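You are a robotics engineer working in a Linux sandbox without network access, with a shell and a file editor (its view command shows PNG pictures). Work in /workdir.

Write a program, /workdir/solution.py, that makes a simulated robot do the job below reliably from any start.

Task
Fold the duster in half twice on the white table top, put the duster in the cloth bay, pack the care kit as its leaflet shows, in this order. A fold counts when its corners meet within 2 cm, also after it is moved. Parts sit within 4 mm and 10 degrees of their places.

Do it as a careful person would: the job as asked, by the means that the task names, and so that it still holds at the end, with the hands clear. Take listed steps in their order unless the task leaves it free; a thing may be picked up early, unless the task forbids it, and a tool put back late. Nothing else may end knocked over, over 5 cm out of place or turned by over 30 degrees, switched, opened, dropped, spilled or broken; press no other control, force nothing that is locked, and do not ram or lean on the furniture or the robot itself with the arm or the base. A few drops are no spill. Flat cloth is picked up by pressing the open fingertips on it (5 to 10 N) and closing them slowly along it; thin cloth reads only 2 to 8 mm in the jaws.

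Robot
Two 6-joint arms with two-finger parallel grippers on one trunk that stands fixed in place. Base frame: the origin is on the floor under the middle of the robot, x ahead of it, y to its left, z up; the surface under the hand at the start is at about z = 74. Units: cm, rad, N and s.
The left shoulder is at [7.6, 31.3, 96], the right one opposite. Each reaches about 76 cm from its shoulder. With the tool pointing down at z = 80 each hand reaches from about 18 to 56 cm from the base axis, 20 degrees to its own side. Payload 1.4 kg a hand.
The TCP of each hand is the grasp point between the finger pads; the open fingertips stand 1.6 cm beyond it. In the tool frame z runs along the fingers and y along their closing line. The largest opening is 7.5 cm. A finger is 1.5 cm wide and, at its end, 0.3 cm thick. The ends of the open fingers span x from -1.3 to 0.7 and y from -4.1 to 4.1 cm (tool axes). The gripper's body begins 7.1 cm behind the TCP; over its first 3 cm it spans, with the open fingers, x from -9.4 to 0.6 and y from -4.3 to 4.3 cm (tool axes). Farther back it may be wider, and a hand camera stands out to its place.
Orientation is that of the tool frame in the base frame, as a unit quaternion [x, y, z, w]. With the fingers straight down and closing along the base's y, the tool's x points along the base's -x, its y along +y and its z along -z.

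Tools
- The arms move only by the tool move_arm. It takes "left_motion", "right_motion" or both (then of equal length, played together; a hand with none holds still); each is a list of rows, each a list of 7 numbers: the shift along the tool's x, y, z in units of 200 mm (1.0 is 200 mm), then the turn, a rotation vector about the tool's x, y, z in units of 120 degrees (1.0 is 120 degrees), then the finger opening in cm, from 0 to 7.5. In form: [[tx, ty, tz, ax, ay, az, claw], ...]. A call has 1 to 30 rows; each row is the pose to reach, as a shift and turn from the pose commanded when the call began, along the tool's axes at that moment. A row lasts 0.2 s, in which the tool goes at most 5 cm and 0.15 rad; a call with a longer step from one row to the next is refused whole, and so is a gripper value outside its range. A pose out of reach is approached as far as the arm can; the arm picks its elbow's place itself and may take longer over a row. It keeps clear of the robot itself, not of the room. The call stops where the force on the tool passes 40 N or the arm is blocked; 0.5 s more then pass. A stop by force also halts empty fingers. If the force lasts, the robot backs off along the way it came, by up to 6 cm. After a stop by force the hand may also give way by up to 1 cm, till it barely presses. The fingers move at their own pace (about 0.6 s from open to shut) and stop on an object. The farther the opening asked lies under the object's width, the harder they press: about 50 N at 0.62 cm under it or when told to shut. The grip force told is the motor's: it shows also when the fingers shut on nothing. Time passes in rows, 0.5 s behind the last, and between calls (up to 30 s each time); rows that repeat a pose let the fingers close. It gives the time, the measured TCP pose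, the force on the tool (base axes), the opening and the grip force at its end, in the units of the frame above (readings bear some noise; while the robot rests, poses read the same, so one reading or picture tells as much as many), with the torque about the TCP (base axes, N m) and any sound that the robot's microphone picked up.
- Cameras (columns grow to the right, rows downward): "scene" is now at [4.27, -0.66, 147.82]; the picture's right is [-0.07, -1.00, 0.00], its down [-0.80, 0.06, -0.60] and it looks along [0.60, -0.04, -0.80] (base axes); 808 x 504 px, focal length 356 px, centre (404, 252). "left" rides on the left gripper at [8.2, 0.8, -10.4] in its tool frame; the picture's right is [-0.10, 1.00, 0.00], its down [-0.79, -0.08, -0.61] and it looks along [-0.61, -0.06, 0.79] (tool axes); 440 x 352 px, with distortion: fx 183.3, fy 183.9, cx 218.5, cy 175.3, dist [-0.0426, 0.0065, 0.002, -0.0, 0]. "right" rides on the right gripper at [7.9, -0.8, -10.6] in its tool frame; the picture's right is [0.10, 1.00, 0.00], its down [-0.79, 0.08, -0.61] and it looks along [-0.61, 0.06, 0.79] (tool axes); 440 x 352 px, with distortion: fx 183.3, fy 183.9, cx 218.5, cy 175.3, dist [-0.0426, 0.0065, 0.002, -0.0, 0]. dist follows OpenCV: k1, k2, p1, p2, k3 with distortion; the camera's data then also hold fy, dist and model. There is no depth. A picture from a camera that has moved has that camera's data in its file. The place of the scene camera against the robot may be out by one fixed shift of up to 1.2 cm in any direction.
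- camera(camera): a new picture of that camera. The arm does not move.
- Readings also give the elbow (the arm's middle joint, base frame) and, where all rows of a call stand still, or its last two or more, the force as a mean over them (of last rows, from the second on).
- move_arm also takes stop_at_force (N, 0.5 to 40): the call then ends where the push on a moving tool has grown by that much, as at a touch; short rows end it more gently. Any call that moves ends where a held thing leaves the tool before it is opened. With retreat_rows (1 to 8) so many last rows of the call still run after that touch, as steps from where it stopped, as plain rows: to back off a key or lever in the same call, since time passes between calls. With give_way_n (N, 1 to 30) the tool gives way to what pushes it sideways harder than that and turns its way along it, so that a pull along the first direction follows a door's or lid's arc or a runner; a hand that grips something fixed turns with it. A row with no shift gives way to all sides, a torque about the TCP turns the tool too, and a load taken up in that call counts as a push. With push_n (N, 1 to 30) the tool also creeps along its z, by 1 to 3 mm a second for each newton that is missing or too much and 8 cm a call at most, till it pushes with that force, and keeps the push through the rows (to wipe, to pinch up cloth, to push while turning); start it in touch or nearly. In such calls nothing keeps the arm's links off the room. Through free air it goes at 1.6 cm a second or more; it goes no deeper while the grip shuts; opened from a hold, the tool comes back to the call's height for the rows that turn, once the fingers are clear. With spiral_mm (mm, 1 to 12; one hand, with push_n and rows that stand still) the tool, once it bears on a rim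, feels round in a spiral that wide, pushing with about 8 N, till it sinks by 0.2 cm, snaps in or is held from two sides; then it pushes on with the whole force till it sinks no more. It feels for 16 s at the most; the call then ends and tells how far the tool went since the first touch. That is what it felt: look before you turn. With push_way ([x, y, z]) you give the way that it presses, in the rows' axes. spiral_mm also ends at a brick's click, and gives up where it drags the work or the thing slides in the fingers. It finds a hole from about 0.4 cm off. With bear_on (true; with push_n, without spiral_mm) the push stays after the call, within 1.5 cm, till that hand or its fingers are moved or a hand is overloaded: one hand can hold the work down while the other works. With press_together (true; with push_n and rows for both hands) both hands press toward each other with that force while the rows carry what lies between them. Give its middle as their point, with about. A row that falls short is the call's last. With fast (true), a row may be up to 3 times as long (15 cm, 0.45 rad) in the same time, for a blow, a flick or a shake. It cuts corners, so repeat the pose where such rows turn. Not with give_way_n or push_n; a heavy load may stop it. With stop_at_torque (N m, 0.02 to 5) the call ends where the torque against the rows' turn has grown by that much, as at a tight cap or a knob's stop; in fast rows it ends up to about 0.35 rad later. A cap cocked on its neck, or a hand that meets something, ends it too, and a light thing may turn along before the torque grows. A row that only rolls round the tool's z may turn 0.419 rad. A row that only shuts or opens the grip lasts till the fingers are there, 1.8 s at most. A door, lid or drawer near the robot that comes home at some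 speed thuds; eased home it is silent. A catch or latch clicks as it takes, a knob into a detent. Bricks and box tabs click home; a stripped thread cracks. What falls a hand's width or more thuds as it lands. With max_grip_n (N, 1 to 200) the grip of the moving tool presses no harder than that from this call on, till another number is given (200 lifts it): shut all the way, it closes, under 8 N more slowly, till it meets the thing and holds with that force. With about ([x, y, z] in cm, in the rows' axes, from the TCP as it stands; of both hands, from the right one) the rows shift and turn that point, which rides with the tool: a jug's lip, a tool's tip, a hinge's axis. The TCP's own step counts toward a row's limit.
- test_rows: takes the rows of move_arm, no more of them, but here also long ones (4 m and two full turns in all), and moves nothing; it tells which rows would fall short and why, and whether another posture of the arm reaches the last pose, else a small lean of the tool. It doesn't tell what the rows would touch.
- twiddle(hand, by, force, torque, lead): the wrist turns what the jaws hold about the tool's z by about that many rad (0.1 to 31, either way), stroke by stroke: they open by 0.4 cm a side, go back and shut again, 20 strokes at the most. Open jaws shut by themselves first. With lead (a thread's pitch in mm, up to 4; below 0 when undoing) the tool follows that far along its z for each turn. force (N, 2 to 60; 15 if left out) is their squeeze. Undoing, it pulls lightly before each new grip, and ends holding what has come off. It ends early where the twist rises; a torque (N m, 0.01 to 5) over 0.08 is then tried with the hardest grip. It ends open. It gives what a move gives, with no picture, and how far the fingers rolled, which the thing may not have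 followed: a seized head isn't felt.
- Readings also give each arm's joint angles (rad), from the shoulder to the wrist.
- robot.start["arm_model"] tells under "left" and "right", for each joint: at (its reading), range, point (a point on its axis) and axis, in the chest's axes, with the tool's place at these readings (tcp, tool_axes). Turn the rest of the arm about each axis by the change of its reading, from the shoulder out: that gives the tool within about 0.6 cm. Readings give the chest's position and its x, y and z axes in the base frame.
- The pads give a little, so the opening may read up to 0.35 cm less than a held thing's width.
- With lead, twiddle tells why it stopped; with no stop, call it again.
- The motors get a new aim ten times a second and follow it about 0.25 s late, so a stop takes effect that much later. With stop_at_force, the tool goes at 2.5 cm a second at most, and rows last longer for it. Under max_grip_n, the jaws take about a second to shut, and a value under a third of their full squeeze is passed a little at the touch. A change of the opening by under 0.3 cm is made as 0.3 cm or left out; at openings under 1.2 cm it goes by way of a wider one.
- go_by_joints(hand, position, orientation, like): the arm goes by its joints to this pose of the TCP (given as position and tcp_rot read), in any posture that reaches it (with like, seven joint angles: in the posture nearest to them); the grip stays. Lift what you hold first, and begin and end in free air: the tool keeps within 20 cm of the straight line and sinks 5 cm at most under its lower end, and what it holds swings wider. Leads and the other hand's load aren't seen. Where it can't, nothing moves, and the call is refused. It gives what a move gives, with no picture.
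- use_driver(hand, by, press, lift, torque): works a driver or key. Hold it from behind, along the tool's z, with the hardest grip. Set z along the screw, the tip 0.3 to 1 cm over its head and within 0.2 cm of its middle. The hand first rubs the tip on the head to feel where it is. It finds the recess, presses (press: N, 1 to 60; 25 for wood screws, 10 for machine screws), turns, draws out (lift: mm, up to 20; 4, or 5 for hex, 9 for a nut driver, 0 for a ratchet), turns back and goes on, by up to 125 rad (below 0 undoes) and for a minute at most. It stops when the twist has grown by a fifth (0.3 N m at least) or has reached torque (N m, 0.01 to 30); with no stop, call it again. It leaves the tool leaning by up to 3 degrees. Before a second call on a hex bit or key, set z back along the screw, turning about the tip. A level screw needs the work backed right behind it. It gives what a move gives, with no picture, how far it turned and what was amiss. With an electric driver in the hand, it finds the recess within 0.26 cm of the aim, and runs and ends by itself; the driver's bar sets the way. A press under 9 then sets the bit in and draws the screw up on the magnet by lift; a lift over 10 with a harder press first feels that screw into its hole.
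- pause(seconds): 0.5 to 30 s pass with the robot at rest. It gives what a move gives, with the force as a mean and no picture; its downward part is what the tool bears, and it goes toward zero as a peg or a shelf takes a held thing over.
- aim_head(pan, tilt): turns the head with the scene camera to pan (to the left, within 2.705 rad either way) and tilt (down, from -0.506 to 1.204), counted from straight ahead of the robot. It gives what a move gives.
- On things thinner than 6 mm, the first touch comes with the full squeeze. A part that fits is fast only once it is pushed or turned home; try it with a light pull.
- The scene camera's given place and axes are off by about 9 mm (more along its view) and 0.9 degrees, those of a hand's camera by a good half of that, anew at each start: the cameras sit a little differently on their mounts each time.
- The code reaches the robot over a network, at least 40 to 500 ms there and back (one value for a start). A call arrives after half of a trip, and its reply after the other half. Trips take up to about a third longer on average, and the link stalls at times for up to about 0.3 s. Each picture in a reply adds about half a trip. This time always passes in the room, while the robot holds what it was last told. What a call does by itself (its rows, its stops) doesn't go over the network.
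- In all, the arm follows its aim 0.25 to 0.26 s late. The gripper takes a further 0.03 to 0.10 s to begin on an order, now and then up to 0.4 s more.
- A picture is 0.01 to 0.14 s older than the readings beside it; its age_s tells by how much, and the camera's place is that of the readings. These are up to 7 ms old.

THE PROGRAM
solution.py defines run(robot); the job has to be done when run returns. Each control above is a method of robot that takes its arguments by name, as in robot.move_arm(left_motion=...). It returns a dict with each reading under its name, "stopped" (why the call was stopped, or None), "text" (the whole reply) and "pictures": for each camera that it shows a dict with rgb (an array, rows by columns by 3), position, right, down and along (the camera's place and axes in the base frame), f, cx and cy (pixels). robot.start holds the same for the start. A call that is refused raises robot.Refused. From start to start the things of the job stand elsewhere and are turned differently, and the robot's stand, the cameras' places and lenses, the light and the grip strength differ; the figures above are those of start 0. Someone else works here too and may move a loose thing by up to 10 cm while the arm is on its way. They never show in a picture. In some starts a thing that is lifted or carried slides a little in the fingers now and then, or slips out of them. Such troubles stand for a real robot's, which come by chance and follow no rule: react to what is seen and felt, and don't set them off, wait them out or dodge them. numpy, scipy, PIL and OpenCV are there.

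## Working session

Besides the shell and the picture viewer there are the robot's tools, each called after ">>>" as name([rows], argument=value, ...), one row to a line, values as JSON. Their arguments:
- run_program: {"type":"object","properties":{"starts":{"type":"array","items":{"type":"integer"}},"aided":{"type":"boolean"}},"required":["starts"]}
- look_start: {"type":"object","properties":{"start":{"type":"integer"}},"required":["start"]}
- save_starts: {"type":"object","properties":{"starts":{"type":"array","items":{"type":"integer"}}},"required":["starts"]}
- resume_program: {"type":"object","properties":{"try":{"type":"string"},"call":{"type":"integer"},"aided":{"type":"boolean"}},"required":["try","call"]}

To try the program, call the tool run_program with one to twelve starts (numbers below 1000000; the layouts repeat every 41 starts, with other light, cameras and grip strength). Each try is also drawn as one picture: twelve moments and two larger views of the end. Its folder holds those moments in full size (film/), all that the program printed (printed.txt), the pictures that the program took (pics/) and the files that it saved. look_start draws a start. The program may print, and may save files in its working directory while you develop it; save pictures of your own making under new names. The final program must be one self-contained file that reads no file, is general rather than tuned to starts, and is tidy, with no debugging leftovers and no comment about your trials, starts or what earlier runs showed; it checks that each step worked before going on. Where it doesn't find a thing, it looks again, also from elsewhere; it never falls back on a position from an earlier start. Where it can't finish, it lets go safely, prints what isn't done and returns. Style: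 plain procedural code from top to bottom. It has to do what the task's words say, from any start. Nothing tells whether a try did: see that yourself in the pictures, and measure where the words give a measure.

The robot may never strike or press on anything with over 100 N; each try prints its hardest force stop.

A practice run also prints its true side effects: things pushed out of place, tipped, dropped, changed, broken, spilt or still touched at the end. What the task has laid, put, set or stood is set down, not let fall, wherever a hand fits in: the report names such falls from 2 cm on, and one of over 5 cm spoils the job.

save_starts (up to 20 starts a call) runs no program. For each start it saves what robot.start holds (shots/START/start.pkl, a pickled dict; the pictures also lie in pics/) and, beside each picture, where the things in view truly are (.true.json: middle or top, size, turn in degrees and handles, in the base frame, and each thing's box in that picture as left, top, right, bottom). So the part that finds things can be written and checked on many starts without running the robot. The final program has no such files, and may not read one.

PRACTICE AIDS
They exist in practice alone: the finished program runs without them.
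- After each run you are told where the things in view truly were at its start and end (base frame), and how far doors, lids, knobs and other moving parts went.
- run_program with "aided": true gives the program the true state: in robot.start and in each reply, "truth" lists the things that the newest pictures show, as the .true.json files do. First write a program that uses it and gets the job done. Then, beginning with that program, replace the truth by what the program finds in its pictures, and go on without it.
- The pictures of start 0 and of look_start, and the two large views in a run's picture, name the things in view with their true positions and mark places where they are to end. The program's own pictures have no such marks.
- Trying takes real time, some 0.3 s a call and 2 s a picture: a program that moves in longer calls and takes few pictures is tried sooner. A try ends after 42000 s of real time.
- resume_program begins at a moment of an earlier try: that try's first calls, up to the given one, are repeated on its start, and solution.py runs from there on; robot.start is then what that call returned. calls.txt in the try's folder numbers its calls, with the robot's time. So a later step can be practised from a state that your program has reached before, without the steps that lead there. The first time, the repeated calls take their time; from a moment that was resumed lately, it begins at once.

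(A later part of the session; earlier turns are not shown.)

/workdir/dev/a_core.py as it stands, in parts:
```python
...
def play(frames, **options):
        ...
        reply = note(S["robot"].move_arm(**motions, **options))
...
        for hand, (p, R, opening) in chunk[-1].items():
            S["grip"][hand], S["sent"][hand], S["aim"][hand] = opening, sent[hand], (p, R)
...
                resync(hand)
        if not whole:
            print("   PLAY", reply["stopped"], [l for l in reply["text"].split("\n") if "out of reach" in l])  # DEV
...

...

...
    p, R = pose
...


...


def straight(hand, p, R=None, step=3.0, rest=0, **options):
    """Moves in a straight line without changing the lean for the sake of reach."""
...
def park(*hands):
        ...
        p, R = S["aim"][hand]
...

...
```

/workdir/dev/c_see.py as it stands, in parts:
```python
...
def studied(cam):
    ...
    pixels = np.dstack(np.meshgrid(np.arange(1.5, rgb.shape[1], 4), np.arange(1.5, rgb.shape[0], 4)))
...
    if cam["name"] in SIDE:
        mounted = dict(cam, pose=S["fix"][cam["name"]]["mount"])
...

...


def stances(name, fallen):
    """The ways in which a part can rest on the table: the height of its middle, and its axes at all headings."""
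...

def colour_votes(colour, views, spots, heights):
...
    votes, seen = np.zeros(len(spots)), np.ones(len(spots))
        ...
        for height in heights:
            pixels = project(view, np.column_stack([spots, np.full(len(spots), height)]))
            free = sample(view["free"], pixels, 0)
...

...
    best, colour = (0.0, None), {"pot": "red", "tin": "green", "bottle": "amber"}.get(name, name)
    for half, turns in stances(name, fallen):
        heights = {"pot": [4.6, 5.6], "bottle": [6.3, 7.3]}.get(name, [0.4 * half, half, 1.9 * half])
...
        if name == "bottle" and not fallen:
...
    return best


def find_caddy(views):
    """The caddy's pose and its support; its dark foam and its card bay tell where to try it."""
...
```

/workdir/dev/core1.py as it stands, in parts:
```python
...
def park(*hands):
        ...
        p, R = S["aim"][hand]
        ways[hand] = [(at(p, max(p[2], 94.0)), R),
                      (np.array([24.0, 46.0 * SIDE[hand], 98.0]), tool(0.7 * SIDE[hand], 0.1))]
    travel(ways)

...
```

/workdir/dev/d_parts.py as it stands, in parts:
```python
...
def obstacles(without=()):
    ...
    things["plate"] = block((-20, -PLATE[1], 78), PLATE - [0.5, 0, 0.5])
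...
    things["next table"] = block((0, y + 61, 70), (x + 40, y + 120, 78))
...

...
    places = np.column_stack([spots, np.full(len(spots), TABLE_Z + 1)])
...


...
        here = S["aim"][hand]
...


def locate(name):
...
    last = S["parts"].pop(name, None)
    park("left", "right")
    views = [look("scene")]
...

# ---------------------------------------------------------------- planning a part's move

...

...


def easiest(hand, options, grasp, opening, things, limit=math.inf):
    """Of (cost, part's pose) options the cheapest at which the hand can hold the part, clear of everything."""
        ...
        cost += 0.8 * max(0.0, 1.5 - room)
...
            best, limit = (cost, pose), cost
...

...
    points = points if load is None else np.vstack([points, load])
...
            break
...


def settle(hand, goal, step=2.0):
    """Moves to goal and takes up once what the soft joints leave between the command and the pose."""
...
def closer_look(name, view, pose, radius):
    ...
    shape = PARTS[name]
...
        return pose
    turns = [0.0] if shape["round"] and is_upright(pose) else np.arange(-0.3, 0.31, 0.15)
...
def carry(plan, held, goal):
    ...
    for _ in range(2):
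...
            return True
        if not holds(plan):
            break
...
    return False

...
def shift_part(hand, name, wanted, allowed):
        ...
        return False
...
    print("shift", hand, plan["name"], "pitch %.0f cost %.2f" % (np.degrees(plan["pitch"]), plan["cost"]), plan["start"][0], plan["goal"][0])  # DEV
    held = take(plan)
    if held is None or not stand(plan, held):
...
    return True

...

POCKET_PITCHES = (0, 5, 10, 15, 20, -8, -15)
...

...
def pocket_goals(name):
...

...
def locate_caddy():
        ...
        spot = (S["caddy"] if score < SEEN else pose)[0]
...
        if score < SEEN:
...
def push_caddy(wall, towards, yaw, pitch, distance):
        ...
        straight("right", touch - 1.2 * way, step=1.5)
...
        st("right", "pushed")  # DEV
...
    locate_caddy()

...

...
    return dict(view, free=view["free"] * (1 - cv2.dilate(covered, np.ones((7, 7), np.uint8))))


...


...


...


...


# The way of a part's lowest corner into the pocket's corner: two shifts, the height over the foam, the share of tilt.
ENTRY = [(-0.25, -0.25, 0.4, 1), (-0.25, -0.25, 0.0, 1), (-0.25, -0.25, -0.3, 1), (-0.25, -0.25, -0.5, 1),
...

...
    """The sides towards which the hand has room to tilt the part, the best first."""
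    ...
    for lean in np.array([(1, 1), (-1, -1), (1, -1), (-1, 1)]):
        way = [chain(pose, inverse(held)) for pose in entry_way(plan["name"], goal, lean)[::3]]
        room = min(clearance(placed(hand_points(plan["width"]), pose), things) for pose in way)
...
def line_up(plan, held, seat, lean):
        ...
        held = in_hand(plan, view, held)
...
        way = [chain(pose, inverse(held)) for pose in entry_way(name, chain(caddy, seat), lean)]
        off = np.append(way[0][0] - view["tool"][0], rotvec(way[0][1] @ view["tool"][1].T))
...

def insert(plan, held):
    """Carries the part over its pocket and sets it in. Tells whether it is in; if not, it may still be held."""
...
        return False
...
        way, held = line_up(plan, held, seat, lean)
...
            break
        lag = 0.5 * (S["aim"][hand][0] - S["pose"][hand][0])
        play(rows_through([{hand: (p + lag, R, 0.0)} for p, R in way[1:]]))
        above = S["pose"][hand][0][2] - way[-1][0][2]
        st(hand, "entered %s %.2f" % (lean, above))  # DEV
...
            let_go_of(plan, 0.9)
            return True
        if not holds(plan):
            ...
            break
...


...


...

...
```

```bash
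cd /workdir/dev
python - <<'E'
s=open('a_core.py').read()
old=s[s.index('        whole = not reply["stopped"]'):s.index('        if not whole:')]
new='''        whole = not reply["stopped"] and "hand out of reach" not in reply["text"]
        for hand, (p, R, opening) in chunk[-1].items():
            S["grip"][hand], S["sent"][hand], S["aim"][hand] = opening, sent[hand], (p, R)
            if not whole or "push_n" in options or norm(p - S["pose"][hand][0]) > 6:
                resync(hand)
'''
s=s.replace(old,new)
old=s[s.index('def straight('):s.index('def straight(')]
s=s.replace('''def straight(''','''def has_room(hand, pose, spare=0.7):
    """Whether the hand keeps clear of the robot's own body at this pose, with some room to spare."""
    p, R = pose
    return p[0] > 30 or accepted(hand, [(p + [10, 0, 8], R), (p + [0, 0, 3], R), (p - [spare, 0, 0], R)])


def with_room(hand, pose):
    """The same pose, moved as far ahead as it takes to clear the robot's own body."""
    return next(moved for moved in ((pose[0] + [ahead, 0, 0], pose[1]) for ahead in range(0, 32, 2))
                if has_room(hand, moved))


def straight(''')
s=s.replace('''        ways[hand] = [(at(p, max(p[2], 94.0)), R),
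                      (np.array([22.0, 52.0 * SIDE[hand], 100.0]), tool(0.9 * SIDE[hand], 0.1))]
    travel(ways)''','''        rest = (np.array([22.0, 52.0 * SIDE[hand], 100.0]), tool(0.9 * SIDE[hand], 0.1))
        if norm(p - rest[0]) > 3:
            up = with_room(hand, (at(p, max(p[2], 94.0)), R))
            ways[hand] = [up, (np.array([max(up[0][0], 30.0), up[0][1], up[0][2]]), R) if abs(p[1]) < 44 else up, rest]
    if ways and not travel(ways):
        for hand, way in ways.items():
            travel({hand: [(S["aim"][hand][0] + [6, 0, 3], S["aim"][hand][1]), way[-1]]})''')
open('a_core.py','w').write(s)

s=open('c_see.py').read()
s=s.replace('''    x, y, _ = np.moveaxis(on_plane(cam, pixels, PLATE[2]), -1, 0)
    hidden = cv2.resize(np.uint8((x < PLATE[0]) & (np.abs(y) < PLATE[1]) & (cam["pose"][0][2] > PLATE[2])), rgb.shape[1::-1])
''','''    x, y, _ = np.moveaxis(on_plane(cam, pixels, PLATE[2] + 0.2), -1, 0)
    on_plate = (x < PLATE[0] + 1.2) & (np.abs(y) < PLATE[1]) & (cam["pose"][0][2] > PLATE[2] + 0.2)
    hidden = cv2.resize(np.uint8(on_plate), rgb.shape[1::-1])
''')
s=s.replace('''def stances(name, fallen):''','''def upper_part(shape, low):
    """The shape without what lies below low in its own frame."""
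    return dict(shape, **{key: [column[shape[key][0][:, 2] > low] for column in shape[key]] for key in ("edges", "skin")})


def stances(name, fallen):''')
s=s.replace('''def colour_votes(colour, views, spots, heights):
    """How much the pictures show this colour, and not a wide patch of it, at these heights over each spot."""''','''def colour_votes(colour, views, spots, heights):
    """How much the pictures show this colour, and not a wide patch of it, at these levels over each spot."""''')
s=s.replace("np.full(len(spots), TABLE_Z + height)]))","np.full(len(spots), height)]))")
old=s[s.index('def find_part('):s.index('def find_caddy(')]
new='''def find_part(name, views, spots, level, fallen):
    """The best pose of the part resting on this level at one of the spots, with its support."""
    best, colour = (0.0, None), {"pot": "red", "tin": "green", "bottle": "amber"}.get(name, name)
    for half, turns in stances(name, fallen):
        heights = {"pot": [4.6, 5.6], "bottle": [6.3, 7.3]}.get(name, [0.4 * half, half, 1.9 * half])
        votes = colour_votes(colour, views, spots, level + np.array([half] if fallen else heights))
        if name == "bottle" and not fallen:
            votes = np.minimum(votes, colour_votes("black", views, spots, [level + 10.2, level + 11.2])) + 0.1 * votes
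        tried = spots[np.argsort(-votes)[:(400 if name in ("white", "bottle") else 120) * (3 if fallen else 1)]]
        best = max(best, best_pose(PARTS[name], views, tried, level + half, turns), key=lambda pair: pair[0])
    return best


'''
s=s.replace(old,new)
open('c_see.py','w').write(s)

s=open('d_parts.py').read()
s=s.replace('things["leaflet"] = block((x + 9, y - 52, 70), (x + 30, y - 1, 101))','things["leaflet"] = block((x + 8, y - 54, 70), (x + 34, y + 1, 101))')
old=s[s.index('def search_part('):s.index('# ---------------------------------------------------------------- planning')]
new='''def search_part(name, views, near=None, stands=False):
    """Looks for the part in these pictures wherever nothing else is known to be. Gives its support and pose."""
    spots = table_spots(0.5, 1.5) if near is None else grid(near[:2] - 6, near[:2] + 6, 0.3)
    places = np.column_stack([spots, np.full(len(spots), TABLE_Z + 1)])
    things = obstacles((name, "duster", "plate", "caddy", "bay"))
    free = np.min([distances(places, thing) - 2 * (key == "leaflet") for key, thing in things.items()], 0) > 0.3
    x, y, _ = ((places - S["caddy"][0]) @ S["caddy"][1]).T
    on_caddy = (np.abs(x) < CADDY_HALF[0]) & (np.abs(y) < CADDY_HALF[1])
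    levels = [(TABLE_Z, ~on_caddy)]
    if not stands:
        levels += [(TABLE_Z + FOAM_Z, on_caddy & (x < BAY_X - BAY_HALF)), (TABLE_Z + 0.9, on_caddy & (x > BAY_X - BAY_HALF))]
    found = [(0.0, None)]
    for level, there in levels:
        for fallen in (False,) if stands else (False, True):
            if (free & there).any():
                score, pose = find_part(name, views, spots[free & there], level, fallen)
                found.append((score - 0.04 * fallen - 0.1 * (level > TABLE_Z), pose))
    print("search", name, len(views), [(round(a, 2), b[0].round(1)) for a, b in found if b], S["truth"].get(TN[name], {}).get("centre"))  # DEV
    return max(found, key=lambda pair: pair[0])


def overviews(spot, hand=None):
    """Two pictures of the spot by a hand's camera, from well above everything and from either side."""
    hand, views = hand or ("left" if spot[1] > -5 else "right"), []
    park("left" if hand == "right" else "right")
    for side in (-0.4, 0.4):
        reach = np.clip(norm(spot[:2] - BASE[hand][:2]) - 4, 24, 42)
        p = at(BASE[hand][:2] + reach * heading(bearing(hand, spot) - side / 2), 93.0)
        p[0] = max(p[0], 27.0)
        here = S["aim"][hand]
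        travel({hand: [with_room(hand, raised(here, max(0.0, 93 - here[0][2]))),
                       (p, tool(bearing(hand, spot) + side, 0.1 if reach > 30 else -0.1))]})
        views.append(look(hand))
    return views


def locate(name):
    """Finds a part that is not where it was thought to be: from the head, then from close by with a hand's camera."""
    last = S["parts"].pop(name, None)
    park("left", "right")
    views = [look("scene")]
    middle = at(S["table"] + [-10, 25], TABLE_Z)
    spots = [None, S.pop("lost at", middle if last is None else last[0]), middle, middle - [0, 35, 0],
             middle + [-14, 12, 0], S["caddy"][0], middle + [22, 10, 0]]
    for spot in spots:
        if spot is not None:
            views += overviews(spot)
        score, pose = search_part(name, views)
        if score > 0.25:
            close = overviews(pose[0])
            score, pose = search_part(name, views[:1] + close, pose[0])
            if score > 0.42:
                S["parts"][name] = pose
                return
            views += close
    raise Failed(f"the part '{name}' is not to be found")


def check_parts():
    """Looks whether the loose parts still stand where they were, and finds those again that have been moved."""
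    view = look("scene")
    for name, (p, R) in list(S["parts"].items()):
        places = np.column_stack([grid(p[:2] - 1.2, p[:2] + 1.2, 0.3), np.full(81, p[2])])
        score = float(support(PARTS[name], [view], places, R).max())
        before, at_the_time = S["shown"].get(name, (0.0, p))
        S["shown"][name] = (score, p)
        if name not in S["packed"] and score < 0.4 * before and norm(p - at_the_time) < 0.5:
            print("moved?", name, score, before)  # DEV
            del S["shown"][name]
            locate(name)


'''
s=s.replace(old,new)
s=s.replace('''        if room > 0.3 and cost < limit and (held_at[0][0] > 29 or accepted(
                hand, [(held_at[0] + [10, 0, 8], held_at[1]), raised(held_at, 6), held_at])):''','''        cost += 0.4 * behind_plate(held_at, pose[0] - 2 * UP)
        if room > 0.3 and cost < limit and has_room(hand, held_at):''')
s=s.replace('''def easiest(''','''def behind_plate(held_at, point):
    """Whether the robot's plate hides the point from the camera of a hand at this pose."""
    eye = placed(np.array([8.0, 0, -10.5]), held_at)
    x, y, _ = eye + (point - eye) * (eye[2] - PLATE[2]) / (eye[2] - point[2])
    return eye[2] > PLATE[2] and x < PLATE[0] + 1.2 and abs(y) < PLATE[1]


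def easiest(''')
old=s[s.index('def go_over('):s.index('def settle(')]
new='''def go_over(hand, goal, load=None):
    """Takes the hand to goal: empty over the top of everything, with a load (its points) as low as is safe."""
    points, things = hand_points(S["grip"][hand]), obstacles()
    points = points if load is None else np.vstack([points, load])
    ends = (S["aim"][hand], goal)
    for level in np.arange(TABLE_Z + (13 if load is None else 2.5), TABLE_Z + 15, 1.5):
        way = [raised(pose, max(0.0, level - placed(points, pose)[:, 2].min())) for pose in ends]
        way[1:1] = [(at([30, pose[0][1]], pose[0][2]), pose[1]) for pose in way
                    if pose[0][0] < 29 and abs(pose[0][1]) < 48 and norm(goal[0][:2] - ends[0][0][:2]) > 6]
        frames = frames_along({hand: way}, 2.0)[len(frames_along({hand: way[:1]}, 2.0)):]
        if all(clearance(placed(points, frame[hand][:2]), things) > 1.4 for frame in frames):
            break
    way = [with_room(hand, way[0]), *way[1:-1], with_room(hand, way[-1])]
    return travel({hand: [raised(ends[0], 1.0), *way, goal]})


'''
s=s.replace(old,new)
s=s.replace('''    if sample(view["free"], project(view, placed(shape["skin"][0], pose)), 0).mean() < 0.45:
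        return pose''','''    if behind_plate(view["tool"], pose[0]):
        return pose''')
s=s.replace('''        if go_over(hand, chain(goal, inverse(held)), load) or not holds(plan):
            break
    return holds(plan)''','''        if go_over(hand, chain(goal, inverse(held)), load) and holds(plan):
            return True
        if not holds(plan):
            break
    S["lost at"] = S["pose"][hand][0]
    return False''')
# caddy
s=s.replace('''        views += [overview("right", spot, side) for side in (-0.3, 0.3)]
        score, pose = find_caddy(views)''','''        score, pose = find_caddy(views + overviews(spot, "right"))''')
s=s.replace('''        straight("right", touch + way * (distance + 0.3), step=0.6, rest=1)
        st("right", "pushed")  # DEV
        straight("right", S["aim"]["right"][0] - 1.3 * way, step=1.0)
''','''        straight("right", touch + way * distance, step=0.6)
        behind = float((S["aim"]["right"][0] - S["pose"]["right"][0]) @ way)
        straight("right", touch + way * (distance + min(behind + 0.2, 2.2)), step=0.4, rest=1)
        st("right", "pushed")  # DEV
        straight("right", S["pose"]["right"][0] - 1.3 * way, step=1.0)
''')
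s=s.replace('''    return [(0.0, pose) for pose in variants(name, pocket_pose(name))]''','''    """The part's poses in its pocket; for want of room it may be let go to slide down the last bit by itself."""
    return [(0.5 * short, raised(pose, short)) for pose in variants(name, pocket_pose(name))
            for short in ((0.0, LAST_BIT) if name in STICKS else (0.0,))]''')
s=s.replace('POCKET_PITCHES = (0, 5, 10, 15, 20, -8, -15)','POCKET_PITCHES = (0, 5, 10, 15, 20, -8, -15)\nLAST_BIT = 1.05')
old=s[s.index('def without_load('):s.index('# The way of a part')]
new='''def leaving_out(view, clouds):
    """The same picture without what these clouds of points cover."""
    covered = np.zeros_like(view["free"])
    for points in clouds:
        cv2.fillPoly(covered, [cv2.convexHull(np.int32(np.clip(project(view, points), -2e3, 2e3) + 0.5))], 1)
    return dict(view, free=view["free"] * (1 - cv2.dilate(covered, np.ones((7, 7), np.uint8))))


def above_foam(name):
    return upper_part(PARTS[name], FOAM_Z - FLOOR_Z - PARTS[name]["size"][2] / 2 - 0.1)


def packed_clouds():
    return [placed(above_foam(name)["edges"][0], S["parts"][name]) for name in S["packed"]]


def caddy_from(view):
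    """The caddy's pose as this close picture shows it, or None if it is no longer there."""
    pose = fit_pose(CADDY, [view], S["caddy"], [0.5, 0.5, 0.2, 0.004, 0.004, 0.015], (7, 4, 2, 1.5))
    score = support(CADDY, [view], pose[0][None], pose[1], shaded=True)[0]
    print("caddy_from %.2f" % score)  # DEV
    return pose if score > 0.2 else None


def height_in_pocket(name, view):
    """How far above its seat the picture shows the part in its pocket, or None if it is not there."""
    view = leaving_out(view, [cloud for cloud in packed_clouds()
                              if norm(cloud.mean(0) - view["pose"][0]) < norm(pocket_pose(name)[0] - view["pose"][0]) - 2])
    p, R = chain(caddy_from(leaving_out(view, packed_clouds())) or S["caddy"], chain(inverse(S["caddy"]), pocket_pose(name)))
    heights = np.arange(-0.3, 3.0, 0.15)
    scores = np.max([support(above_foam(name), [view], p + [x, y, 0] + heights[:, None] * UP, R, shaded=True)
                     for x, y in grid((-0.1, -0.1), (0.1, 0.1), 0.1)], 0) - 0.05 * np.maximum(heights - 0.3, 0)
    print("in pocket", name, "%.2f at %.2f" % (scores.max(), heights[scores.argmax()]), "low %.2f" % scores[:6].max())  # DEV
    keep(view, name + "_in", shapes=[(above_foam(name), (p + heights[scores.argmax()] * UP, R))])  # DEV
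    return heights[scores.argmax()] if scores.max() > 0.15 else None


'''
s=s.replace(old,new)
s=s.replace('''        caddy = fit_pose(CADDY, [without_load(view, plan, held)], S["caddy"], [0.5, 0.5, 0.3, 0.005, 0.005, 0.02],
                         (7, 4, 2, 1.5))
''','''        caddy = caddy_from(leaving_out(view, packed_clouds() + [placed(PARTS[name]["edges"][0], chain(view["tool"], held))]))
        if caddy is None:
            return None, held
''')
s=s.replace("def leans_for(plan, held):","def leans_for(plan, held, goal):").replace('entry_way(plan["name"], plan["goal"], lean)[::3]','entry_way(plan["name"], goal, lean)[::3]')
old=s[s.index('def insert(plan, held):'):s.index('def survey_things(')]
new='''def insert(plan, held):
    """Carries the part over its pocket and sets it in. Tells whether it is in; if not, it may still be held."""
    hand, name, depth = plan["hand"], plan["name"], FOAM_Z - FLOOR_Z
    goal = (pocket_pose(name)[0], plan["goal"][1])
    seat, rest = chain(inverse(S["caddy"]), goal), LAST_BIT - (plan["goal"][0] - goal[0])[2]
    if not carry(plan, held, raised(goal, depth + 1.6)):
        return False
    for lean in (leans_for(plan, held, goal) * 6)[:6]:
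        way, held = line_up(plan, held, seat, lean)
        if way is None:
            break
        lag = 0.5 * (S["aim"][hand][0] - S["pose"][hand][0])
        play(rows_through([{hand: (p + lag, R, 0.0)} for p, R in way[1:]]))
        above = S["pose"][hand][0][2] - way[-1][0][2]
        st(hand, "entered %s %.2f" % (lean, above))  # DEV
        if holds(plan) and above < 0.7:
            if rest > 0.5:
                straight(hand, *raised(S["aim"][hand], -rest - 0.45), step=0.5, rest=1)
                st(hand, "home %.2f" % (S["pose"][hand][0][2] - way[-1][0][2] + rest))  # DEV
            let_go_of(plan, 0.9)
            return True
        if not holds(plan):
            S["lost at"] = S["pose"][hand][0]
            break
        straight(hand, *raised(way[-1], 3.2))
    return False


def put_back(plan, held):
    """Stands a part that could not be brought to its goal on free table."""
    hand, name = plan["hand"], plan["name"]
    goals = standing_places(name, hand, S["pose"][hand][0][:2], lambda spots: spots[:, 1] > S["caddy"][0][1])
    choice = easiest(hand, goals, plan["grasp"], plan["width"] + 0.8, obstacles((name,)))
    if choice is None or not stand(dict(plan, goal=choice[1]), held):
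        if holds(plan):
            raise Failed(f"there is no way to set the part '{name}' down")
        locate(name)


def pack(name):
    """Gets the part into its pocket; the left hand first passes it over where the right one cannot reach it."""
    relay = np.array([max(30.0, S["table"][0] - 27), -8.0])
    for _ in range(10):
        park("left")
        if S["aim"]["right"][0][1] > S["caddy"][0][1] + 12:
            park("right")
        check_parts()
        plan = plan_move("right", name, pocket_goals(name), POCKET_PITCHES)
        if plan is None:
            hands = ("left", "right") if S["parts"][name][0][1] > 3 else ("right", "left")
            if not any(shift_part(hand, name, relay - [0, 8 * (hand == "right")],
                                  lambda spots: spots[:, 1] > S["caddy"][0][1]) for hand in hands):
                locate(name)
            continue
        print("insert", name, "pitch %.0f cost %.2f" % (np.degrees(plan["pitch"]), plan["cost"]), plan["start"][0], np.degrees(angle_of(-chain(plan["goal"], plan["grasp"])[1][:, 0])).round(), plan["goal"][0][2] - pocket_pose(name)[0][2])  # DEV
        held = take(plan)
        if held is not None and insert(plan, held):
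            height = height_in_pocket(name, look("right"))
            S["parts"][name] = raised(pocket_pose(name), height or 0.0)
            if height is not None and height < 0.7:
                S["parts"][name] = pocket_pose(name)
                S["packed"].append(name)
                return
            if height is None:
                locate(name)
        elif held is not None and holds(plan):
            put_back(plan, held)
            locate_caddy()
        else:
            locate(name)
    raise Failed(f"the part '{name}' is not in its pocket")


'''
s=s.replace(old,new)
s=s.replace('''    print("shift", hand, plan["name"], "pitch''','''    if hand == "left" and S["aim"]["right"][0][1] > -25 or hand == "right" and S["aim"]["left"][0][1] < 45:
        park("left" if hand == "right" else "right")
    print("shift", hand, plan["name"], "pitch''')
s=s.replace('''    if held is None or not stand(plan, held):
        locate(plan["name"])
    return True''','''    if held is None or not stand(plan, held):
        put_back(plan, held) if held is not None and holds(plan) else locate(plan["name"])
    return True''')
s=s.replace('S.update(table=find_table(views[0]), parts={}, packed=[], duster=None)','S.update(table=find_table(views[0]), parts={}, packed=[], shown={}, duster=None)')
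s=s.replace('''        pose = search_part(name, [view for view in views if view["name"] != "right"])
        if pose is None:
            locate(name)
        else:
            S["parts"][name] = pose''','''        score, pose = search_part(name, [view for view in views if view["name"] != "right"], stands=True)
        if score > SEEN:
            S["parts"][name] = pose
        if score < 0.45:
            locate(name)''')
open('d_parts.py','w').write(s)
s=open('e9.py').read()
s=s.replace("""    v = look('scene')
    c = max""","""    park('left', 'right')
    v = look('scene')
    c = max""")
open('e9.py','w').write(s)
E
cat a_core.py b_cal.py c_see.py d_parts.py dbg2.py e9.py > ../solution.py; python -c "import ast;ast.parse(open('../solution.py').read())"; python -m pyflakes ../solution.py 2>/dev/null | head
```

```text
(no output)
```

>>> run_program(starts=[10,25,3,6], aided=true)

```text
start 10: the program ran to its end; ended at 886 s after 711 calls; force stops 0; side effects: none; picture: runs/024_start10/film.png
truly, at the start (base frame, cm): duster middle [39.9, -7.0, 76.3], its own corners [[34.7, -8.7, 74.1], [41.4, -16.6, 75.3], [36.0, -10.6, 79.5], [35.4, 5.1, 74.1]], 21% lying open; white table top top [46.0, -7.0, 74.0], turned -90.0 degrees; cloth bay top [39.5, -39.5, 74.4], turned -90.0 degrees; worktop oil bottle middle [27.1, 5.6, 79.6], turned 21.0 degrees; green beeswax tin middle [48.8, 10.0, 76.3], turned -19.0 degrees; touch up pot middle [46.0, 39.6, 76.9], turned -38.0 degrees; cork block middle [46.6, 29.1, 77.7], turned -125.0 degrees; brown filler stick middle [41.7, 12.6, 77.0], turned -108.0 degrees; white filler stick middle [26.1, 14.0, 77.0], turned -1.0 degrees; black filler stick middle [27.5, 44.1, 77.0], turned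 13.0 degrees; yellow filler stick middle [32.0, 14.4, 77.0], turned -100.0 degrees; care kit caddy middle [33.1, -39.5, 75.7], turned -90.0 degrees; care kit leaflet middle [65.0, -37.2, 87.3], turned -89.0 degrees
truly, at the end (base frame, cm): duster middle [39.9, -7.0, 76.3], its own corners [[34.7, -8.7, 74.1], [41.4, -16.6, 75.3], [36.0, -10.6, 79.4], [35.4, 5.1, 74.1]], 21% lying open; cloth bay top [43.5, -40.0, 74.4], turned -86.0 degrees; worktop oil bottle middle [28.0, -34.5, 80.0], turned -78.0 degrees; green beeswax tin middle [28.7, -41.3, 76.7], turned -119.0 degrees; touch up pot middle [29.2, -47.8, 77.3], turned 163.0 degrees; cork block middle [22.3, -41.7, 78.1], turned 94.0 degrees; brown filler stick middle [22.8, -47.1, 77.4], turned 95.0 degrees; white filler stick middle [21.6, -32.6, 77.4], turned -85.0 degrees; black filler stick middle [23.1, -50.8, 77.4], turned 4.0 degrees; yellow filler stick middle [21.8, -36.3, 77.4], turned 94.0 degrees; care kit caddy middle [37.2, -40.5, 75.7], turned -86.0 degrees; folded shorts middle [31.0, 73.8, 76.4], turned -89.0 degrees; folded shorts middle [30.4, 72.9, 74.8], turned -91.0 degrees

start 25: the program ran to its end; ended at 520 s after 567 calls; force stops 0; side effects: none; picture: runs/024_start25/film.png
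truly, at the start (base frame, cm): duster middle [35.2, -14.2, 76.1], its own corners [[30.4, -15.0, 74.1], [36.5, -25.5, 74.1], [29.6, -18.3, 77.8], [36.3, -0.8, 74.1]], 21% lying open; white table top top [46.0, -12.0, 74.0], turned -90.0 degrees; cloth bay top [39.5, -44.5, 74.4], turned -90.0 degrees; worktop oil bottle middle [52.8, 19.7, 79.6], turned -173.0 degrees; green beeswax tin middle [26.4, 39.3, 76.3], turned -120.0 degrees; touch up pot middle [45.2, 0.2, 76.9], turned -157.0 degrees; cork block middle [45.6, 37.6, 77.7], turned 16.0 degrees; brown filler stick middle [45.3, 8.6, 77.0], turned -23.0 degrees; white filler stick middle [27.2, 16.6, 77.0], turned 10.0 degrees; black filler stick middle [37.8, 13.7, 77.0], turned 49.0 degrees; yellow filler stick middle [30.9, 7.6, 77.0], turned -148.0 degrees; care kit caddy middle [33.1, -44.5, 75.7], turned -90.0 degrees; folded shorts middle [31.0, 68.8, 76.4], turned -89.0 degrees; folded shorts middle [30.4, 67.9, 74.8], turned -91.0 degrees; care kit leaflet middle [63.9, -34.5, 87.3], turned -96.0 degrees; level middle [51.5, 75.0, 75.8], turned -84.0 degrees
truly, at the end (base frame, cm): duster middle [35.2, -14.3, 76.1], its own corners [[30.4, -15.0, 74.1], [36.5, -25.6, 74.1], [29.6, -18.3, 77.7], [36.3, -0.8, 74.1]], 21% lying open; white table top top [46.0, -12.0, 74.0], turned -90.0 degrees; cloth bay top [42.2, -44.5, 74.4], turned -91.0 degrees; worktop oil bottle middle [27.3, -37.4, 80.0], turned 52.0 degrees; green beeswax tin middle [27.3, -44.4, 76.7], turned 75.0 degrees; touch up pot middle [27.2, -51.1, 77.3], turned 128.0 degrees; cork block middle [21.0, -44.3, 78.1], turned -90.0 degrees; brown filler stick middle [45.3, 8.6, 77.0], turned -23.0 degrees; white filler stick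 middle [27.2, 16.6, 77.0], turned 10.0 degrees; black filler stick middle [20.8, -53.3, 77.4], turned -91.0 degrees; yellow filler stick middle [30.9, 7.6, 77.0], turned -148.0 degrees; care kit caddy middle [35.9, -44.4, 75.7], turned -91.0 degrees; folded shorts middle [31.0, 68.8, 76.4], turned -89.0 degrees; folded shorts middle [30.4, 67.9, 74.8], turned -91.0 degrees

start 3: the program ran to its end; ended at 754 s after 808 calls; force stops 0; side effects: none; picture: runs/024_start3/film.png
truly, at the start (base frame, cm): duster middle [41.4, -12.6, 76.3], its own corners [[35.3, -12.5, 74.1], [38.0, -22.5, 74.1], [36.0, -12.8, 78.3], [43.4, -1.0, 74.1]], 23% lying open; white table top top [51.0, -12.0, 74.0], turned -90.0 degrees; cloth bay top [44.5, -44.5, 74.4], turned -90.0 degrees; worktop oil bottle middle [43.5, 22.1, 79.6], turned 58.0 degrees; green beeswax tin middle [58.4, 14.6, 76.3], turned -46.0 degrees; touch up pot middle [21.3, 33.6, 76.9], turned 46.0 degrees; cork block middle [27.5, 25.6, 77.7], turned -114.0 degrees; brown filler stick middle [71.5, 26.5, 77.0], turned 82.0 degrees; white filler stick middle [46.7, 13.8, 77.0], turned -99.0 degrees; black filler stick middle [62.8, 26.2, 77.0], turned 148.0 degrees; yellow filler stick middle [29.0, 3.0, 77.0], turned -102.0 degrees; folded shorts middle [36.0, 68.8, 76.4], turned -89.0 degrees; folded shorts middle [35.4, 67.9, 74.8], turned -91.0 degrees; care kit caddy middle [38.1, -44.5, 75.7], turned -90.0 degrees
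truly, at the end (base frame, cm): duster middle [41.4, -12.6, 76.3], its own corners [[35.3, -12.5, 74.1], [38.0, -22.5, 74.1], [36.0, -12.8, 78.3], [43.4, -1.0, 74.1]], 23% lying open; white table top top [51.0, -12.0, 74.0], turned -90.0 degrees; cloth bay top [44.7, -44.3, 74.4], turned -90.0 degrees; worktop oil bottle middle [29.8, -37.4, 80.0], turned -78.0 degrees; green beeswax tin middle [29.6, -44.1, 76.7], turned -166.0 degrees; touch up pot middle [29.7, -51.0, 77.3], turned -105.0 degrees; cork block middle [23.4, -44.2, 78.1], turned 90.0 degrees; brown filler stick middle [23.4, -49.6, 77.4], turned -90.0 degrees; white filler stick middle [23.5, -35.0, 77.4], turned 89.0 degrees; black filler stick middle [23.4, -53.3, 77.4], turned -1.0 degrees; yellow filler stick middle [23.5, -38.7, 77.4], turned 90.0 degrees; care kit caddy middle [38.3, -44.3, 75.7], turned -90.0 degrees; folded shorts middle [36.0, 68.8, 76.4], turned -89.0 degrees; folded shorts middle [35.4, 67.9, 74.8], turned -91.0 degrees

start 6: the program ran to its end; ended at 471 s after 388 calls; force stops 0; side effects: none; picture: runs/024_start6/film.png
truly, at the start (base frame, cm): duster middle [36.2, -2.5, 76.1], its own corners [[32.0, -5.7, 74.1], [41.3, -10.2, 74.1], [33.0, -6.4, 75.9], [27.2, 6.9, 74.1]], 21% lying open; white table top top [51.0, -2.0, 74.0], turned -90.0 degrees; cloth bay top [44.5, -34.5, 74.4], turned -90.0 degrees; worktop oil bottle middle [48.4, 45.8, 79.6], turned 71.0 degrees; green beeswax tin middle [41.7, 27.5, 76.3], turned -25.0 degrees; touch up pot middle [54.2, 21.0, 76.9], turned -137.0 degrees; cork block middle [34.0, 44.9, 77.7], turned 142.0 degrees; brown filler stick middle [37.4, 35.9, 77.0], turned 140.0 degrees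; white filler stick middle [55.0, 37.2, 77.0], turned -130.0 degrees; black filler stick middle [25.4, 14.3, 77.0], turned 154.0 degrees; yellow filler stick middle [33.2, 14.3, 77.0], turned 72.0 degrees; care kit caddy middle [38.1, -34.5, 75.7], turned -90.0 degrees
truly, at the end (base frame, cm): duster middle [36.2, -2.5, 76.0], its own corners [[32.0, -5.7, 74.1], [41.3, -10.4, 74.1], [32.9, -6.5, 75.8], [27.2, 6.9, 74.1]], 21% lying open; white table top top [51.0, -2.0, 74.0], turned -90.0 degrees; cloth bay top [44.5, -34.5, 74.4], turned -90.0 degrees; worktop oil bottle middle [48.4, 45.8, 79.6], turned 71.0 degrees; green beeswax tin middle [39.9, -13.9, 76.3], turned -109.0 degrees; touch up pot middle [29.6, -41.2, 77.3], turned 119.0 degrees; cork block middle [34.0, 44.9, 77.7], turned 142.0 degrees; brown filler stick middle [37.4, 35.9, 77.0], turned 140.0 degrees; white filler stick middle [55.0, 37.2, 77.0], turned -130.0 degrees; black filler stick middle [25.4, 14.3, 77.0], turned 154.0 degrees; yellow filler stick middle [33.2, 14.3, 77.0], turned 72.0 degrees; care kit caddy middle [38.2, -34.5, 75.7], turned -90.0 degrees; folded shorts middle [36.0, 78.8, 76.4], turned -89.0 degrees; folded shorts middle [35.4, 77.9, 74.8], turned -91.0 degrees
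```

```bash
cd /workdir; cat > dev/sum.sh <<'E'
#!/bin/bash
for d in /workdir/runs/$1_start*; do echo == $(basename $d); grep -E "${2:-shift caddy| caddy 0|PLAY|search [a-z]+ [13578] |FAILED|moved|leans \[\]|entered.*\] (0\.[789]|[1-9])}" $d/log.txt | sed -E "s/\{'name.*//; s/np.float64//g; s/array//g; s/; the commanded.*//" | cut -c1-${3:-200}; tail -n 3 $d/printed.txt 2>/dev/null; done
E
chmod +x dev/sum.sh; dev/sum.sh 024; grep -h "in pocket" runs/024*/log.txt | awk '{printf "%s %s@%s; ",$4,$5,$7}'; echo; grep -h caddy_from runs/024*/log.txt | awk '{print $3}' | sort -n | head -12 | tr '\n' ' '
```

```text
== 024_start10
  59.5 caddy 0.8638782783139969 [ 33.35 -39.64  74.  ] table [46.63 -6.79] {'black': -9.15, 'brown': -5.45, 'yellow': 5.45, 'white': 9.15}
  59.5 shift caddy 3 -7.5
 190.9 caddy 0.8723505772651022 [ 33.44 -46.76  74.  ] -1.885936886191567 
 219.4 caddy 0.871108042384192 [ 36.4  -46.87  74.  ] -2.7080631152844776 
 543.5    PLAY stopped in row 5 (left hand): the held thing left the tool
 547.9 search black 1 [(0.19, ([23.2, 41. , 77. ])), (0.62, ([22.4, 43.1, 74.9])), (0.07, ([ 29. , -41.1,  80.1])), (0.02, ([ 31.1, -45.1,  78. ])), (-0.01, ([ 32.5, -45.2,  77.9])), (0.01, ([ 32.5, -
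 558.6 search black 3 [(0.13, ([20.7, 42.6, 77. ])), (0.77, ([22.6, 43. , 75. ]))] [22.4, 42.8, 74.9]
 751.1 entered [-1 -1] 1.43 right p [ 21.86 -40.65  82.64] aim [ 21.77 -40.67  81.33] F [-2.8, 4.2, 25.8] T [-0.09, 0.37, -0.03] gap 1.8 59.8 None
 852.4 caddy 0.6097150172032074 [ 37.01 -41.53  74.  ] 2.884829906952552 
 880.9 caddy 0.6072045137910128 [ 37.2  -40.56  74.  ] 4.8020678737007865 
== 024_start25
  48.4 caddy 0.810983319071929 [ 34.76 -44.38  74.  ] table [ 47.94 -11.75] {'black': -9.15, 'brown': -5.45, 'yellow': 5.45, 'white': 9.15}
  48.4 shift caddy 3 0
 106.7 caddy 0.7800311808888253 [ 37.53 -44.32  74.  ] -0.6013693650296608 
 390.7 search black 1 [(0.3, ([ 19.3, -42.5,  77. ])), (0.23, ([ 20.2, -41.6,  74.9])), (0.18, ([ 21.4, -51. ,  80. ])), (0.04, ([ 32. , -42.9,  78. ])), (-0.02, ([ 33.5, -43. ,  77.9])), (0.02, ([ 33
 398.9 search black 3 [(0.33, ([ 16.6, -36.7,  77. ])), (0.5, ([ 16.4, -37.8,  74.9])), (0.03, ([ 25.3, -45.7,  80.1])), (0.02, ([ 20.2, -44.2,  78. ]))] [20.8, -53.3, 77.4]
 404.0 search black 1 [(0.26, ([ 19.3, -42.7,  77. ])), (0.17, ([ 20.3, -42.2,  75. ])), (0.18, ([ 21.5, -50.9,  80. ])), (0.03, ([ 32., -43.,  78.])), (-0.01, ([ 33.3, -42.9,  77.9])), (0.03, ([ 33.4
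 412.4 search black 3 [(0.33, ([ 16.6, -36.8,  77. ])), (0.53, ([ 16.3, -38.7,  74.9])), (0.03, ([ 25.4, -45.6,  80.1])), (0.0, ([ 20.2, -45.3,  78. ]))] [20.8, -53.3, 77.4]
 417.2 search black 1 [(0.25, ([ 19.3, -42.4,  77. ])), (0.29, ([ 20. , -41.9,  74.9])), (0.17, ([ 21.4, -51. ,  80. ])), (0.05, ([ 20.7, -42.8,  78. ])), (-0.01, ([ 33.3, -42.9,  77.9])), (0.03, ([ 3
 425.2 search black 3 [(0.28, ([ 16.6, -36. ,  77. ])), (0.44, ([ 16.4, -35.8,  74.9])), (0.01, ([ 25.4, -45.5,  80.1])), (0.01, ([ 22.3, -37.9,  78. ]))] [20.8, -53.3, 77.4]
 429.9 search black 1 [(0.28, ([ 19.4, -41.8,  77. ])), (0.21, ([ 20. , -42. ,  74.9])), (0.16, ([ 21.5, -50.9,  80. ])), (0.04, ([ 20.7, -42.9,  78. ])), (-0.01, ([ 33.4, -42.9,  77.9])), (0.02, ([ 3
 438.0 search black 3 [(0.29, ([ 16.6, -35.8,  77. ])), (0.51, ([ 16.4, -35.6,  74.9])), (0.02, ([ 25.4, -45.6,  80.1])), (0.02, ([ 20.2, -45.3,  78. ]))] [20.8, -53.3, 77.4]
 442.7 search black 1 [(0.27, ([ 19.5, -41.9,  77. ])), (0.25, ([ 20.1, -41.7,  74.9])), (0.18, ([ 21.5, -50.9,  80. ])), (0.05, ([ 20.6, -42.9,  78. ])), (-0.02, ([ 33.3, -42.8,  77.9])), (0.01, ([ 3
 450.4 search black 3 [(0.28, ([ 16.8, -36. ,  77. ])), (0.52, ([ 16.4, -35.7,  74.9])), (0.03, ([ 25.4, -45.6,  80.1])), (0.05, ([ 20.2, -44.4,  78. ]))] [20.8, -53.3, 77.4]
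 455.1 search black 1 [(0.26, ([ 19.3, -42.6,  77. ])), (0.15, ([ 20.4, -44.1,  74.9])), (0.16, ([ 21.5, -50.9,  80. ])), (0.08, ([ 20.6, -42.8,  78. ])), (-0.02, ([ 33.3, -42.9,  77.9])), (0.02, ([ 3
 463.4 search black 3 [(0.34, ([ 16.6, -36.5,  77. ])), (0.48, ([ 16.4, -38.8,  75. ])), (0.02, ([ 25.4, -45.8,  80.1])), (0.03, ([ 20.2, -44.4,  78. ]))] [20.8, -53.3, 77.4]
 468.2 search black 1 [(0.26, ([ 19.4, -42. ,  77. ])), (0.23, ([ 20.1, -42.5,  74.9])), (0.17, ([ 21.5, -50.9,  80. ])), (0.04, ([ 32. , -42.9,  78. ])), (-0.02, ([ 33.3, -43. ,  77.9])), (0.02, ([ 3
 476.2 search black 3 [(0.33, ([ 16.6, -36.5,  77. ])), (0.5, ([ 16.3, -36.1,  75. ])), (0.03, ([ 25.3, -45.7,  80.1])), (0.04, ([ 20.2, -44.5,  78. ]))] [20.8, -53.3, 77.4]
 481.0 search black 1 [(0.3, ([ 19.3, -43.1,  77. ])), (0.25, ([ 20.1, -41.8,  74.9])), (0.15, ([ 21.5, -50.9,  80. ])), (0.03, ([ 32., -43.,  78.])), (-0.02, ([ 33.3, -43. ,  77.9])), (0.02, ([ 33.5,
 489.5 search black 3 [(0.29, ([ 16.5, -37. ,  77. ])), (0.49, ([ 16.3, -38.6,  75. ])), (0.02, ([ 25.3, -45.6,  80.1])), (0.04, ([ 20.2, -45.4,  78. ]))] [20.8, -53.3, 77.4]
 494.4 search black 1 [(0.26, ([ 19.3, -42.6,  77. ])), (0.24, ([ 20.1, -41.4,  74.9])), (0.16, ([ 21.5, -50.9,  80. ])), (0.05, ([ 20.6, -42.9,  78. ])), (-0.02, ([ 33.5, -43.1,  77.9])), (0.02, ([ 3
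 502.7 search black 3 [(0.31, ([ 16.6, -36.7,  77. ])), (0.52, ([ 16.2, -37.6,  75. ])), (0.02, ([ 25.3, -45.4,  80.1])), (0.02, ([ 20.2, -45.2,  78. ]))] [20.8, -53.3, 77.4]
 507.7 search black 1 [(0.27, ([ 19.4, -42.8,  77. ])), (0.21, ([ 20.2, -41.7,  74.9])), (0.18, ([ 21.5, -50.9,  80. ])), (0.04, ([ 20.7, -46.2,  78. ])), (-0.04, ([ 33.6, -43. ,  77.9])), (0.02, ([ 3
 515.8 search black 3 [(0.33, ([ 16.6, -36.8,  77. ])), (0.5, ([ 16.4, -37.6,  75. ])), (0.03, ([ 25.4, -45.6,  80.1])), (0.02, ([ 20.2, -44.3,  78. ]))] [20.8, -53.3, 77.4]
 515.8 FAILED the part 'black' is not in its pocket
== 024_start3
  42.1 caddy 0.8577039393560046 [ 38.49 -44.4   74.  ] table [ 51.54 -11.77] {'black': -9.15, 'brown': -5.45, 'yellow': 5.45, 'white': 9.15}
  42.1 shift caddy 0 0
 125.2 search tin 1 [(0.79, ([57.5,  6.4, 76.3])), (0.62, ([57.3,  6.3, 76.9])), (-0.1, ([ 23.9, -36.1,  79.3])), (-0.13, ([ 23.4, -35. ,  79.9])), (-0.1, ([ 50.6, -51. ,  77.2])), (-0.14, ([ 55.6, -3
 135.1 search tin 3 [(0.84, ([57.6,  6.4, 76.3])), (0.56, ([57.3,  6.2, 76.9]))] [57.0, 6.0, 76.3]
 366.3 entered [1 1] 2.00 right p [ 23.32 -53.34  82.58] aim [ 23.39 -53.19  80.54] F [-1.0, 0.2, 15.2] T [-0.08, 0.25, 0.02] gap 1.81 52.1 None
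 374.0 entered [-1 -1] 1.91 right p [ 23.75 -53.7   82.59] aim [ 23.58 -53.51  80.65] F [-1.9, 0.9, 12.8] T [-0.11, 0.12, -0.02] gap 1.81 52.2 None
 446.9 entered [1 1] 2.27 right p [ 23.3  -49.2   82.56] aim [ 23.06 -48.81  80.14] F [-2.3, -0.7, 22.9] T [0.0, 0.18, -0.04] gap 1.81 52.1 None
 455.7 entered [ 1 -1] 2.09 right p [ 23.81 -49.39  82.52] aim [ 23.56 -49.22  80.17] F [-2.2, 0.2, 21.8] T [-0.14, -0.07, -0.02] gap 1.81 51.7 None
 465.6 entered [1 1] 2.36 right p [ 23.21 -49.08  82.08] aim [ 22.95 -49.2   78.33] F [-1.7, -1.1, 34.1] T [0.28, 0.41, 0.03] gap 1.81 52.3 None
 475.5 entered [ 1 -1] 2.28 right p [ 23.69 -49.72  82.22] aim [ 23.95 -48.13  79.25] F [-4.8, -7.0, 24.5] T [0.0, 0.07, -0.07] gap 1.81 51.8 None
 485.1 entered [1 1] 2.50 right p [ 23.37 -49.42  82.31] aim [ 23.06 -49.03  78.72] F [-1.3, -6.2, 26.4] T [0.07, 0.3, 0.04] gap 1.81 52.1 None
 494.6 entered [ 1 -1] 2.42 right p [ 23.75 -49.62  82.29] aim [ 23.87 -49.62  78.97] F [-1.7, -3.6, 24.4] T [0.13, 0.28, 0.04] gap 1.81 52.5 None
 510.5 caddy 0.6825811398569651 [ 38.6  -44.18  74.  ] -0.2322229902150016 
 537.1 entered [1 1] 2.20 right p [ 23.44 -48.55  82.47] aim [ 23.38 -48.29  80.23] F [-0.8, -0.5, 20.3] T [-0.13, 0.31, 0.02] gap 1.81 52.0 None
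 546.9 entered [ 1 -1] 2.00 right p [ 24.02 -48.2   82.49] aim [ 23.37 -47.45  80.57] F [-1.2, -0.8, 15.8] T [-0.07, 0.13, 0.01] gap 1.81 52.1 None
 556.7 entered [1 1] 2.34 right p [ 23.36 -48.04  82.36] aim [ 22.95 -47.09  79.57] F [-1.7, -1.5, 26.6] T [-0.14, 0.35, 0.0] gap 1.81 52.6 None
 566.5 entered [ 1 -1] 2.06 right p [ 23.98 -48.04  82.45] aim [ 23.68 -47.14  80.34] F [-1.4, -2.3, 19.7] T [-0.21, -0.02, 0.0] gap 1.81 52.3 None
 576.1 entered [1 1] 2.46 right p [ 23.3  -47.77  82.33] aim [ 23.04 -46.72  79.31] F [-2.6, -2.2, 29.0] T [-0.22, 0.38, -0.01] gap 1.81 51.8 None
 585.6 entered [ 1 -1] 2.19 right p [ 23.97 -48.16  82.37] aim [ 23.89 -46.8   79.72] F [-2.0, -3.6, 23.3] T [-0.19, 0.32, 0.02] gap 1.81 51.4 None
 602.0 caddy 0.691058432409764 [ 38.67 -44.11  74.  ] -0.47712602740280485 
 627.4 entered [1 1] 1.89 right p [ 23.37 -49.64  82.71] aim [ 23.45 -49.56  80.78] F [-0.3, 1.5, 17.2] T [-0.09, 0.24, 0.0] gap 1.81 51.5 None
 672.1 entered [-1 -1] 1.48 right p [ 24.19 -38.44  82.55] aim [ 23.82 -38.28  81.01] F [-3.7, -0.5, 20.1] T [0.02, -0.01, -0.04] gap 1.81 51.4 None
 737.7 entered [-1 -1] 1.42 right p [ 24.22 -34.59  82.66] aim [ 23.82 -34.52  81.21] F [-3.9, -1.0, 19.8] T [-0.33, 0.01, -0.06] gap 1.81 51.5 None
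== 024_start6
  46.7 caddy 0.8602568809051236 [ 38.38 -34.27  74.  ] table [51.38 -1.42] {'black': -9.15, 'brown': -5.45, 'yellow': 5.45, 'white': 9.15}
  46.7 shift caddy 0 0
 165.5    PLAY stopped in row 7 (right hand): the held thing left the tool
 169.9 search tin 1 [(0.74, ([ 29.9, -16.2,  76.3])), (0.47, ([ 29.4, -16.2,  76.9])), (-0.1, ([ 23.9, -40.2,  79.3])), (-0.13, ([ 23.4, -39.7,  79.9])), (-0.1, ([ 54.6, -23.5,  77.2])), (-0.14, ([ 51
 179.2 search tin 3 [(0.29, ([ 30.3, -15.6,  76.3])), (0.46, ([ 29.5, -16.1,  76.9]))] [29.6, -16.5, 76.3]
 194.7 search tin 1 [(0.74, ([ 29.9, -16.2,  76.3])), (0.48, ([ 29.5, -16.2,  76.9])), (-0.1, ([ 23.9, -40. ,  79.4])), (-0.13, ([ 23.3, -39.8,  79.9])), (-0.1, ([ 50.9, -42.3,  77.2])), (-0.14, ([ 51
 203.9 search tin 3 [(0.31, ([ 30.3, -16.9,  76.3])), (0.43, ([ 29.3, -16.1,  76.9]))] [29.6, -16.5, 76.3]
 219.7 search tin 1 [(0.74, ([ 29.9, -16.2,  76.3])), (0.47, ([ 29.4, -16.1,  76.9])), (-0.1, ([ 25.3, -39.2,  79.3])), (-0.13, ([ 23.3, -25.2,  79.9])), (-0.1, ([ 50.5, -41.1,  77.2])), (-0.14, ([ 55
 229.2 search tin 3 [(0.26, ([ 30.5, -16.9,  76.3])), (0.42, ([ 29.2, -16.1,  76.9]))] [29.6, -16.5, 76.3]
 236.6 search tin 5 [(0.73, ([ 29.6, -16.3,  76.3])), (0.4, ([ 29.3, -16.1,  76.9])), (-0.1, ([ 24.9, -40. ,  79.3])), (-0.13, ([ 24.4, -39.9,  79.9])), (-0.1, ([ 47.6, -23.2,  77.2])), (-0.14, ([ 44.
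 247.4 search tin 3 [(0.28, ([ 30.4, -16.9,  76.3])), (0.44, ([ 29.3, -16. ,  76.9]))] [29.6, -16.5, 76.3]
 262.9 search tin 1 [(0.74, ([ 29.9, -16.2,  76.3])), (0.48, ([ 29.4, -16.2,  76.9])), (-0.1, ([ 24. , -40.3,  79.4])), (-0.14, ([ 23.3, -25.2,  79.9])), (-0.1, ([ 50.5, -42.5,  77.2])), (-0.14, ([ 51
 272.2 search tin 3 [(0.27, ([ 30.4, -17. ,  76.3])), (0.43, ([ 29.2, -16.1,  76.9]))] [29.6, -16.5, 76.3]
 328.4 search tin 1 [(0.58, ([ 51.1, -13.4,  76.3])), (0.77, ([ 50.7, -13.4,  76.9])), (-0.1, ([ 24. , -40.1,  79.3])), (-0.13, ([ 23.3, -25.3,  79.9])), (-0.1, ([ 50.9, -42.4,  77.2])), (-0.14, ([ 51
 338.0 search tin 3 [(0.61, ([ 50.9, -13.4,  76.3])), (0.77, ([ 50.7, -13.4,  76.9]))] [50.4, -13.7, 76.9]
 353.2    PLAY stopped in row 8 (right hand): the held thing left the tool
 357.7 search tin 1 [(0.03, ([ 37. , -13. ,  76.3])), (0.04, ([ 36.9, -12.6,  76.9])), (-0.1, ([ 24. , -40.4,  79.4])), (-0.13, ([ 23.8, -39.7,  79.9])), (-0.1, ([ 50.8, -42.2,  77.2])), (-0.14, ([ 51
 367.3 search tin 3 [(0.04, ([ 40. , -16.8,  76.3])), (0.01, ([ 37.5, -13.5,  76.9])), (-0.1, ([ 24. , -40.4,  79.4])), (-0.13, ([ 23.8, -39.7,  79.9])), (-0.1, ([ 50.2, -42.4,  77.2])), (-0.14, ([ 40
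 383.6 search tin 5 [(0.04, ([ 40. , -17. ,  76.3])), (0.01, ([ 41.4, -15.8,  76.9])), (-0.1, ([ 24. , -39.9,  79.4])), (-0.13, ([ 23.8, -39.7,  79.9])), (-0.1, ([ 45.5, -45. ,  77.2])), (-0.14, ([ 55
 399.4 search tin 7 [(0.04, ([ 39.9, -16.8,  76.3])), (0.01, ([ 41.4, -15.8,  76.9])), (-0.1, ([ 24. , -39.9,  79.4])), (-0.13, ([ 23.8, -39.7,  79.9])), (-0.1, ([ 38.7, -44.4,  77.2])), (-0.14, ([ 55
 457.1 FAILED the part 'tin' is not to be found
pot 0.78@0.00; tin 0.73@0.00; bottle 0.66@-0.15; cork 0.77@-0.30; black 0.73@0.00; brown 0.50@0.00; yellow 0.77@-0.15; white 0.73@0.00; pot 0.75@-0.15; tin 0.73@0.00; bottle 0.66@-0.15; cork 0.74@0.00; black 0.00@-0.30; pot 0.78@0.30; tin 0.69@0.15; bottle 0.65@0.00; cork 0.68@0.00; black 0.75@0.30; brown 0.61@0.30; yellow 0.75@-0.15; white 0.70@-0.30; pot 0.76@0.00; 
0.48 0.57 0.57 0.57 0.60 0.64 0.68 0.68 0.69 0.70 0.70 0.72 
```

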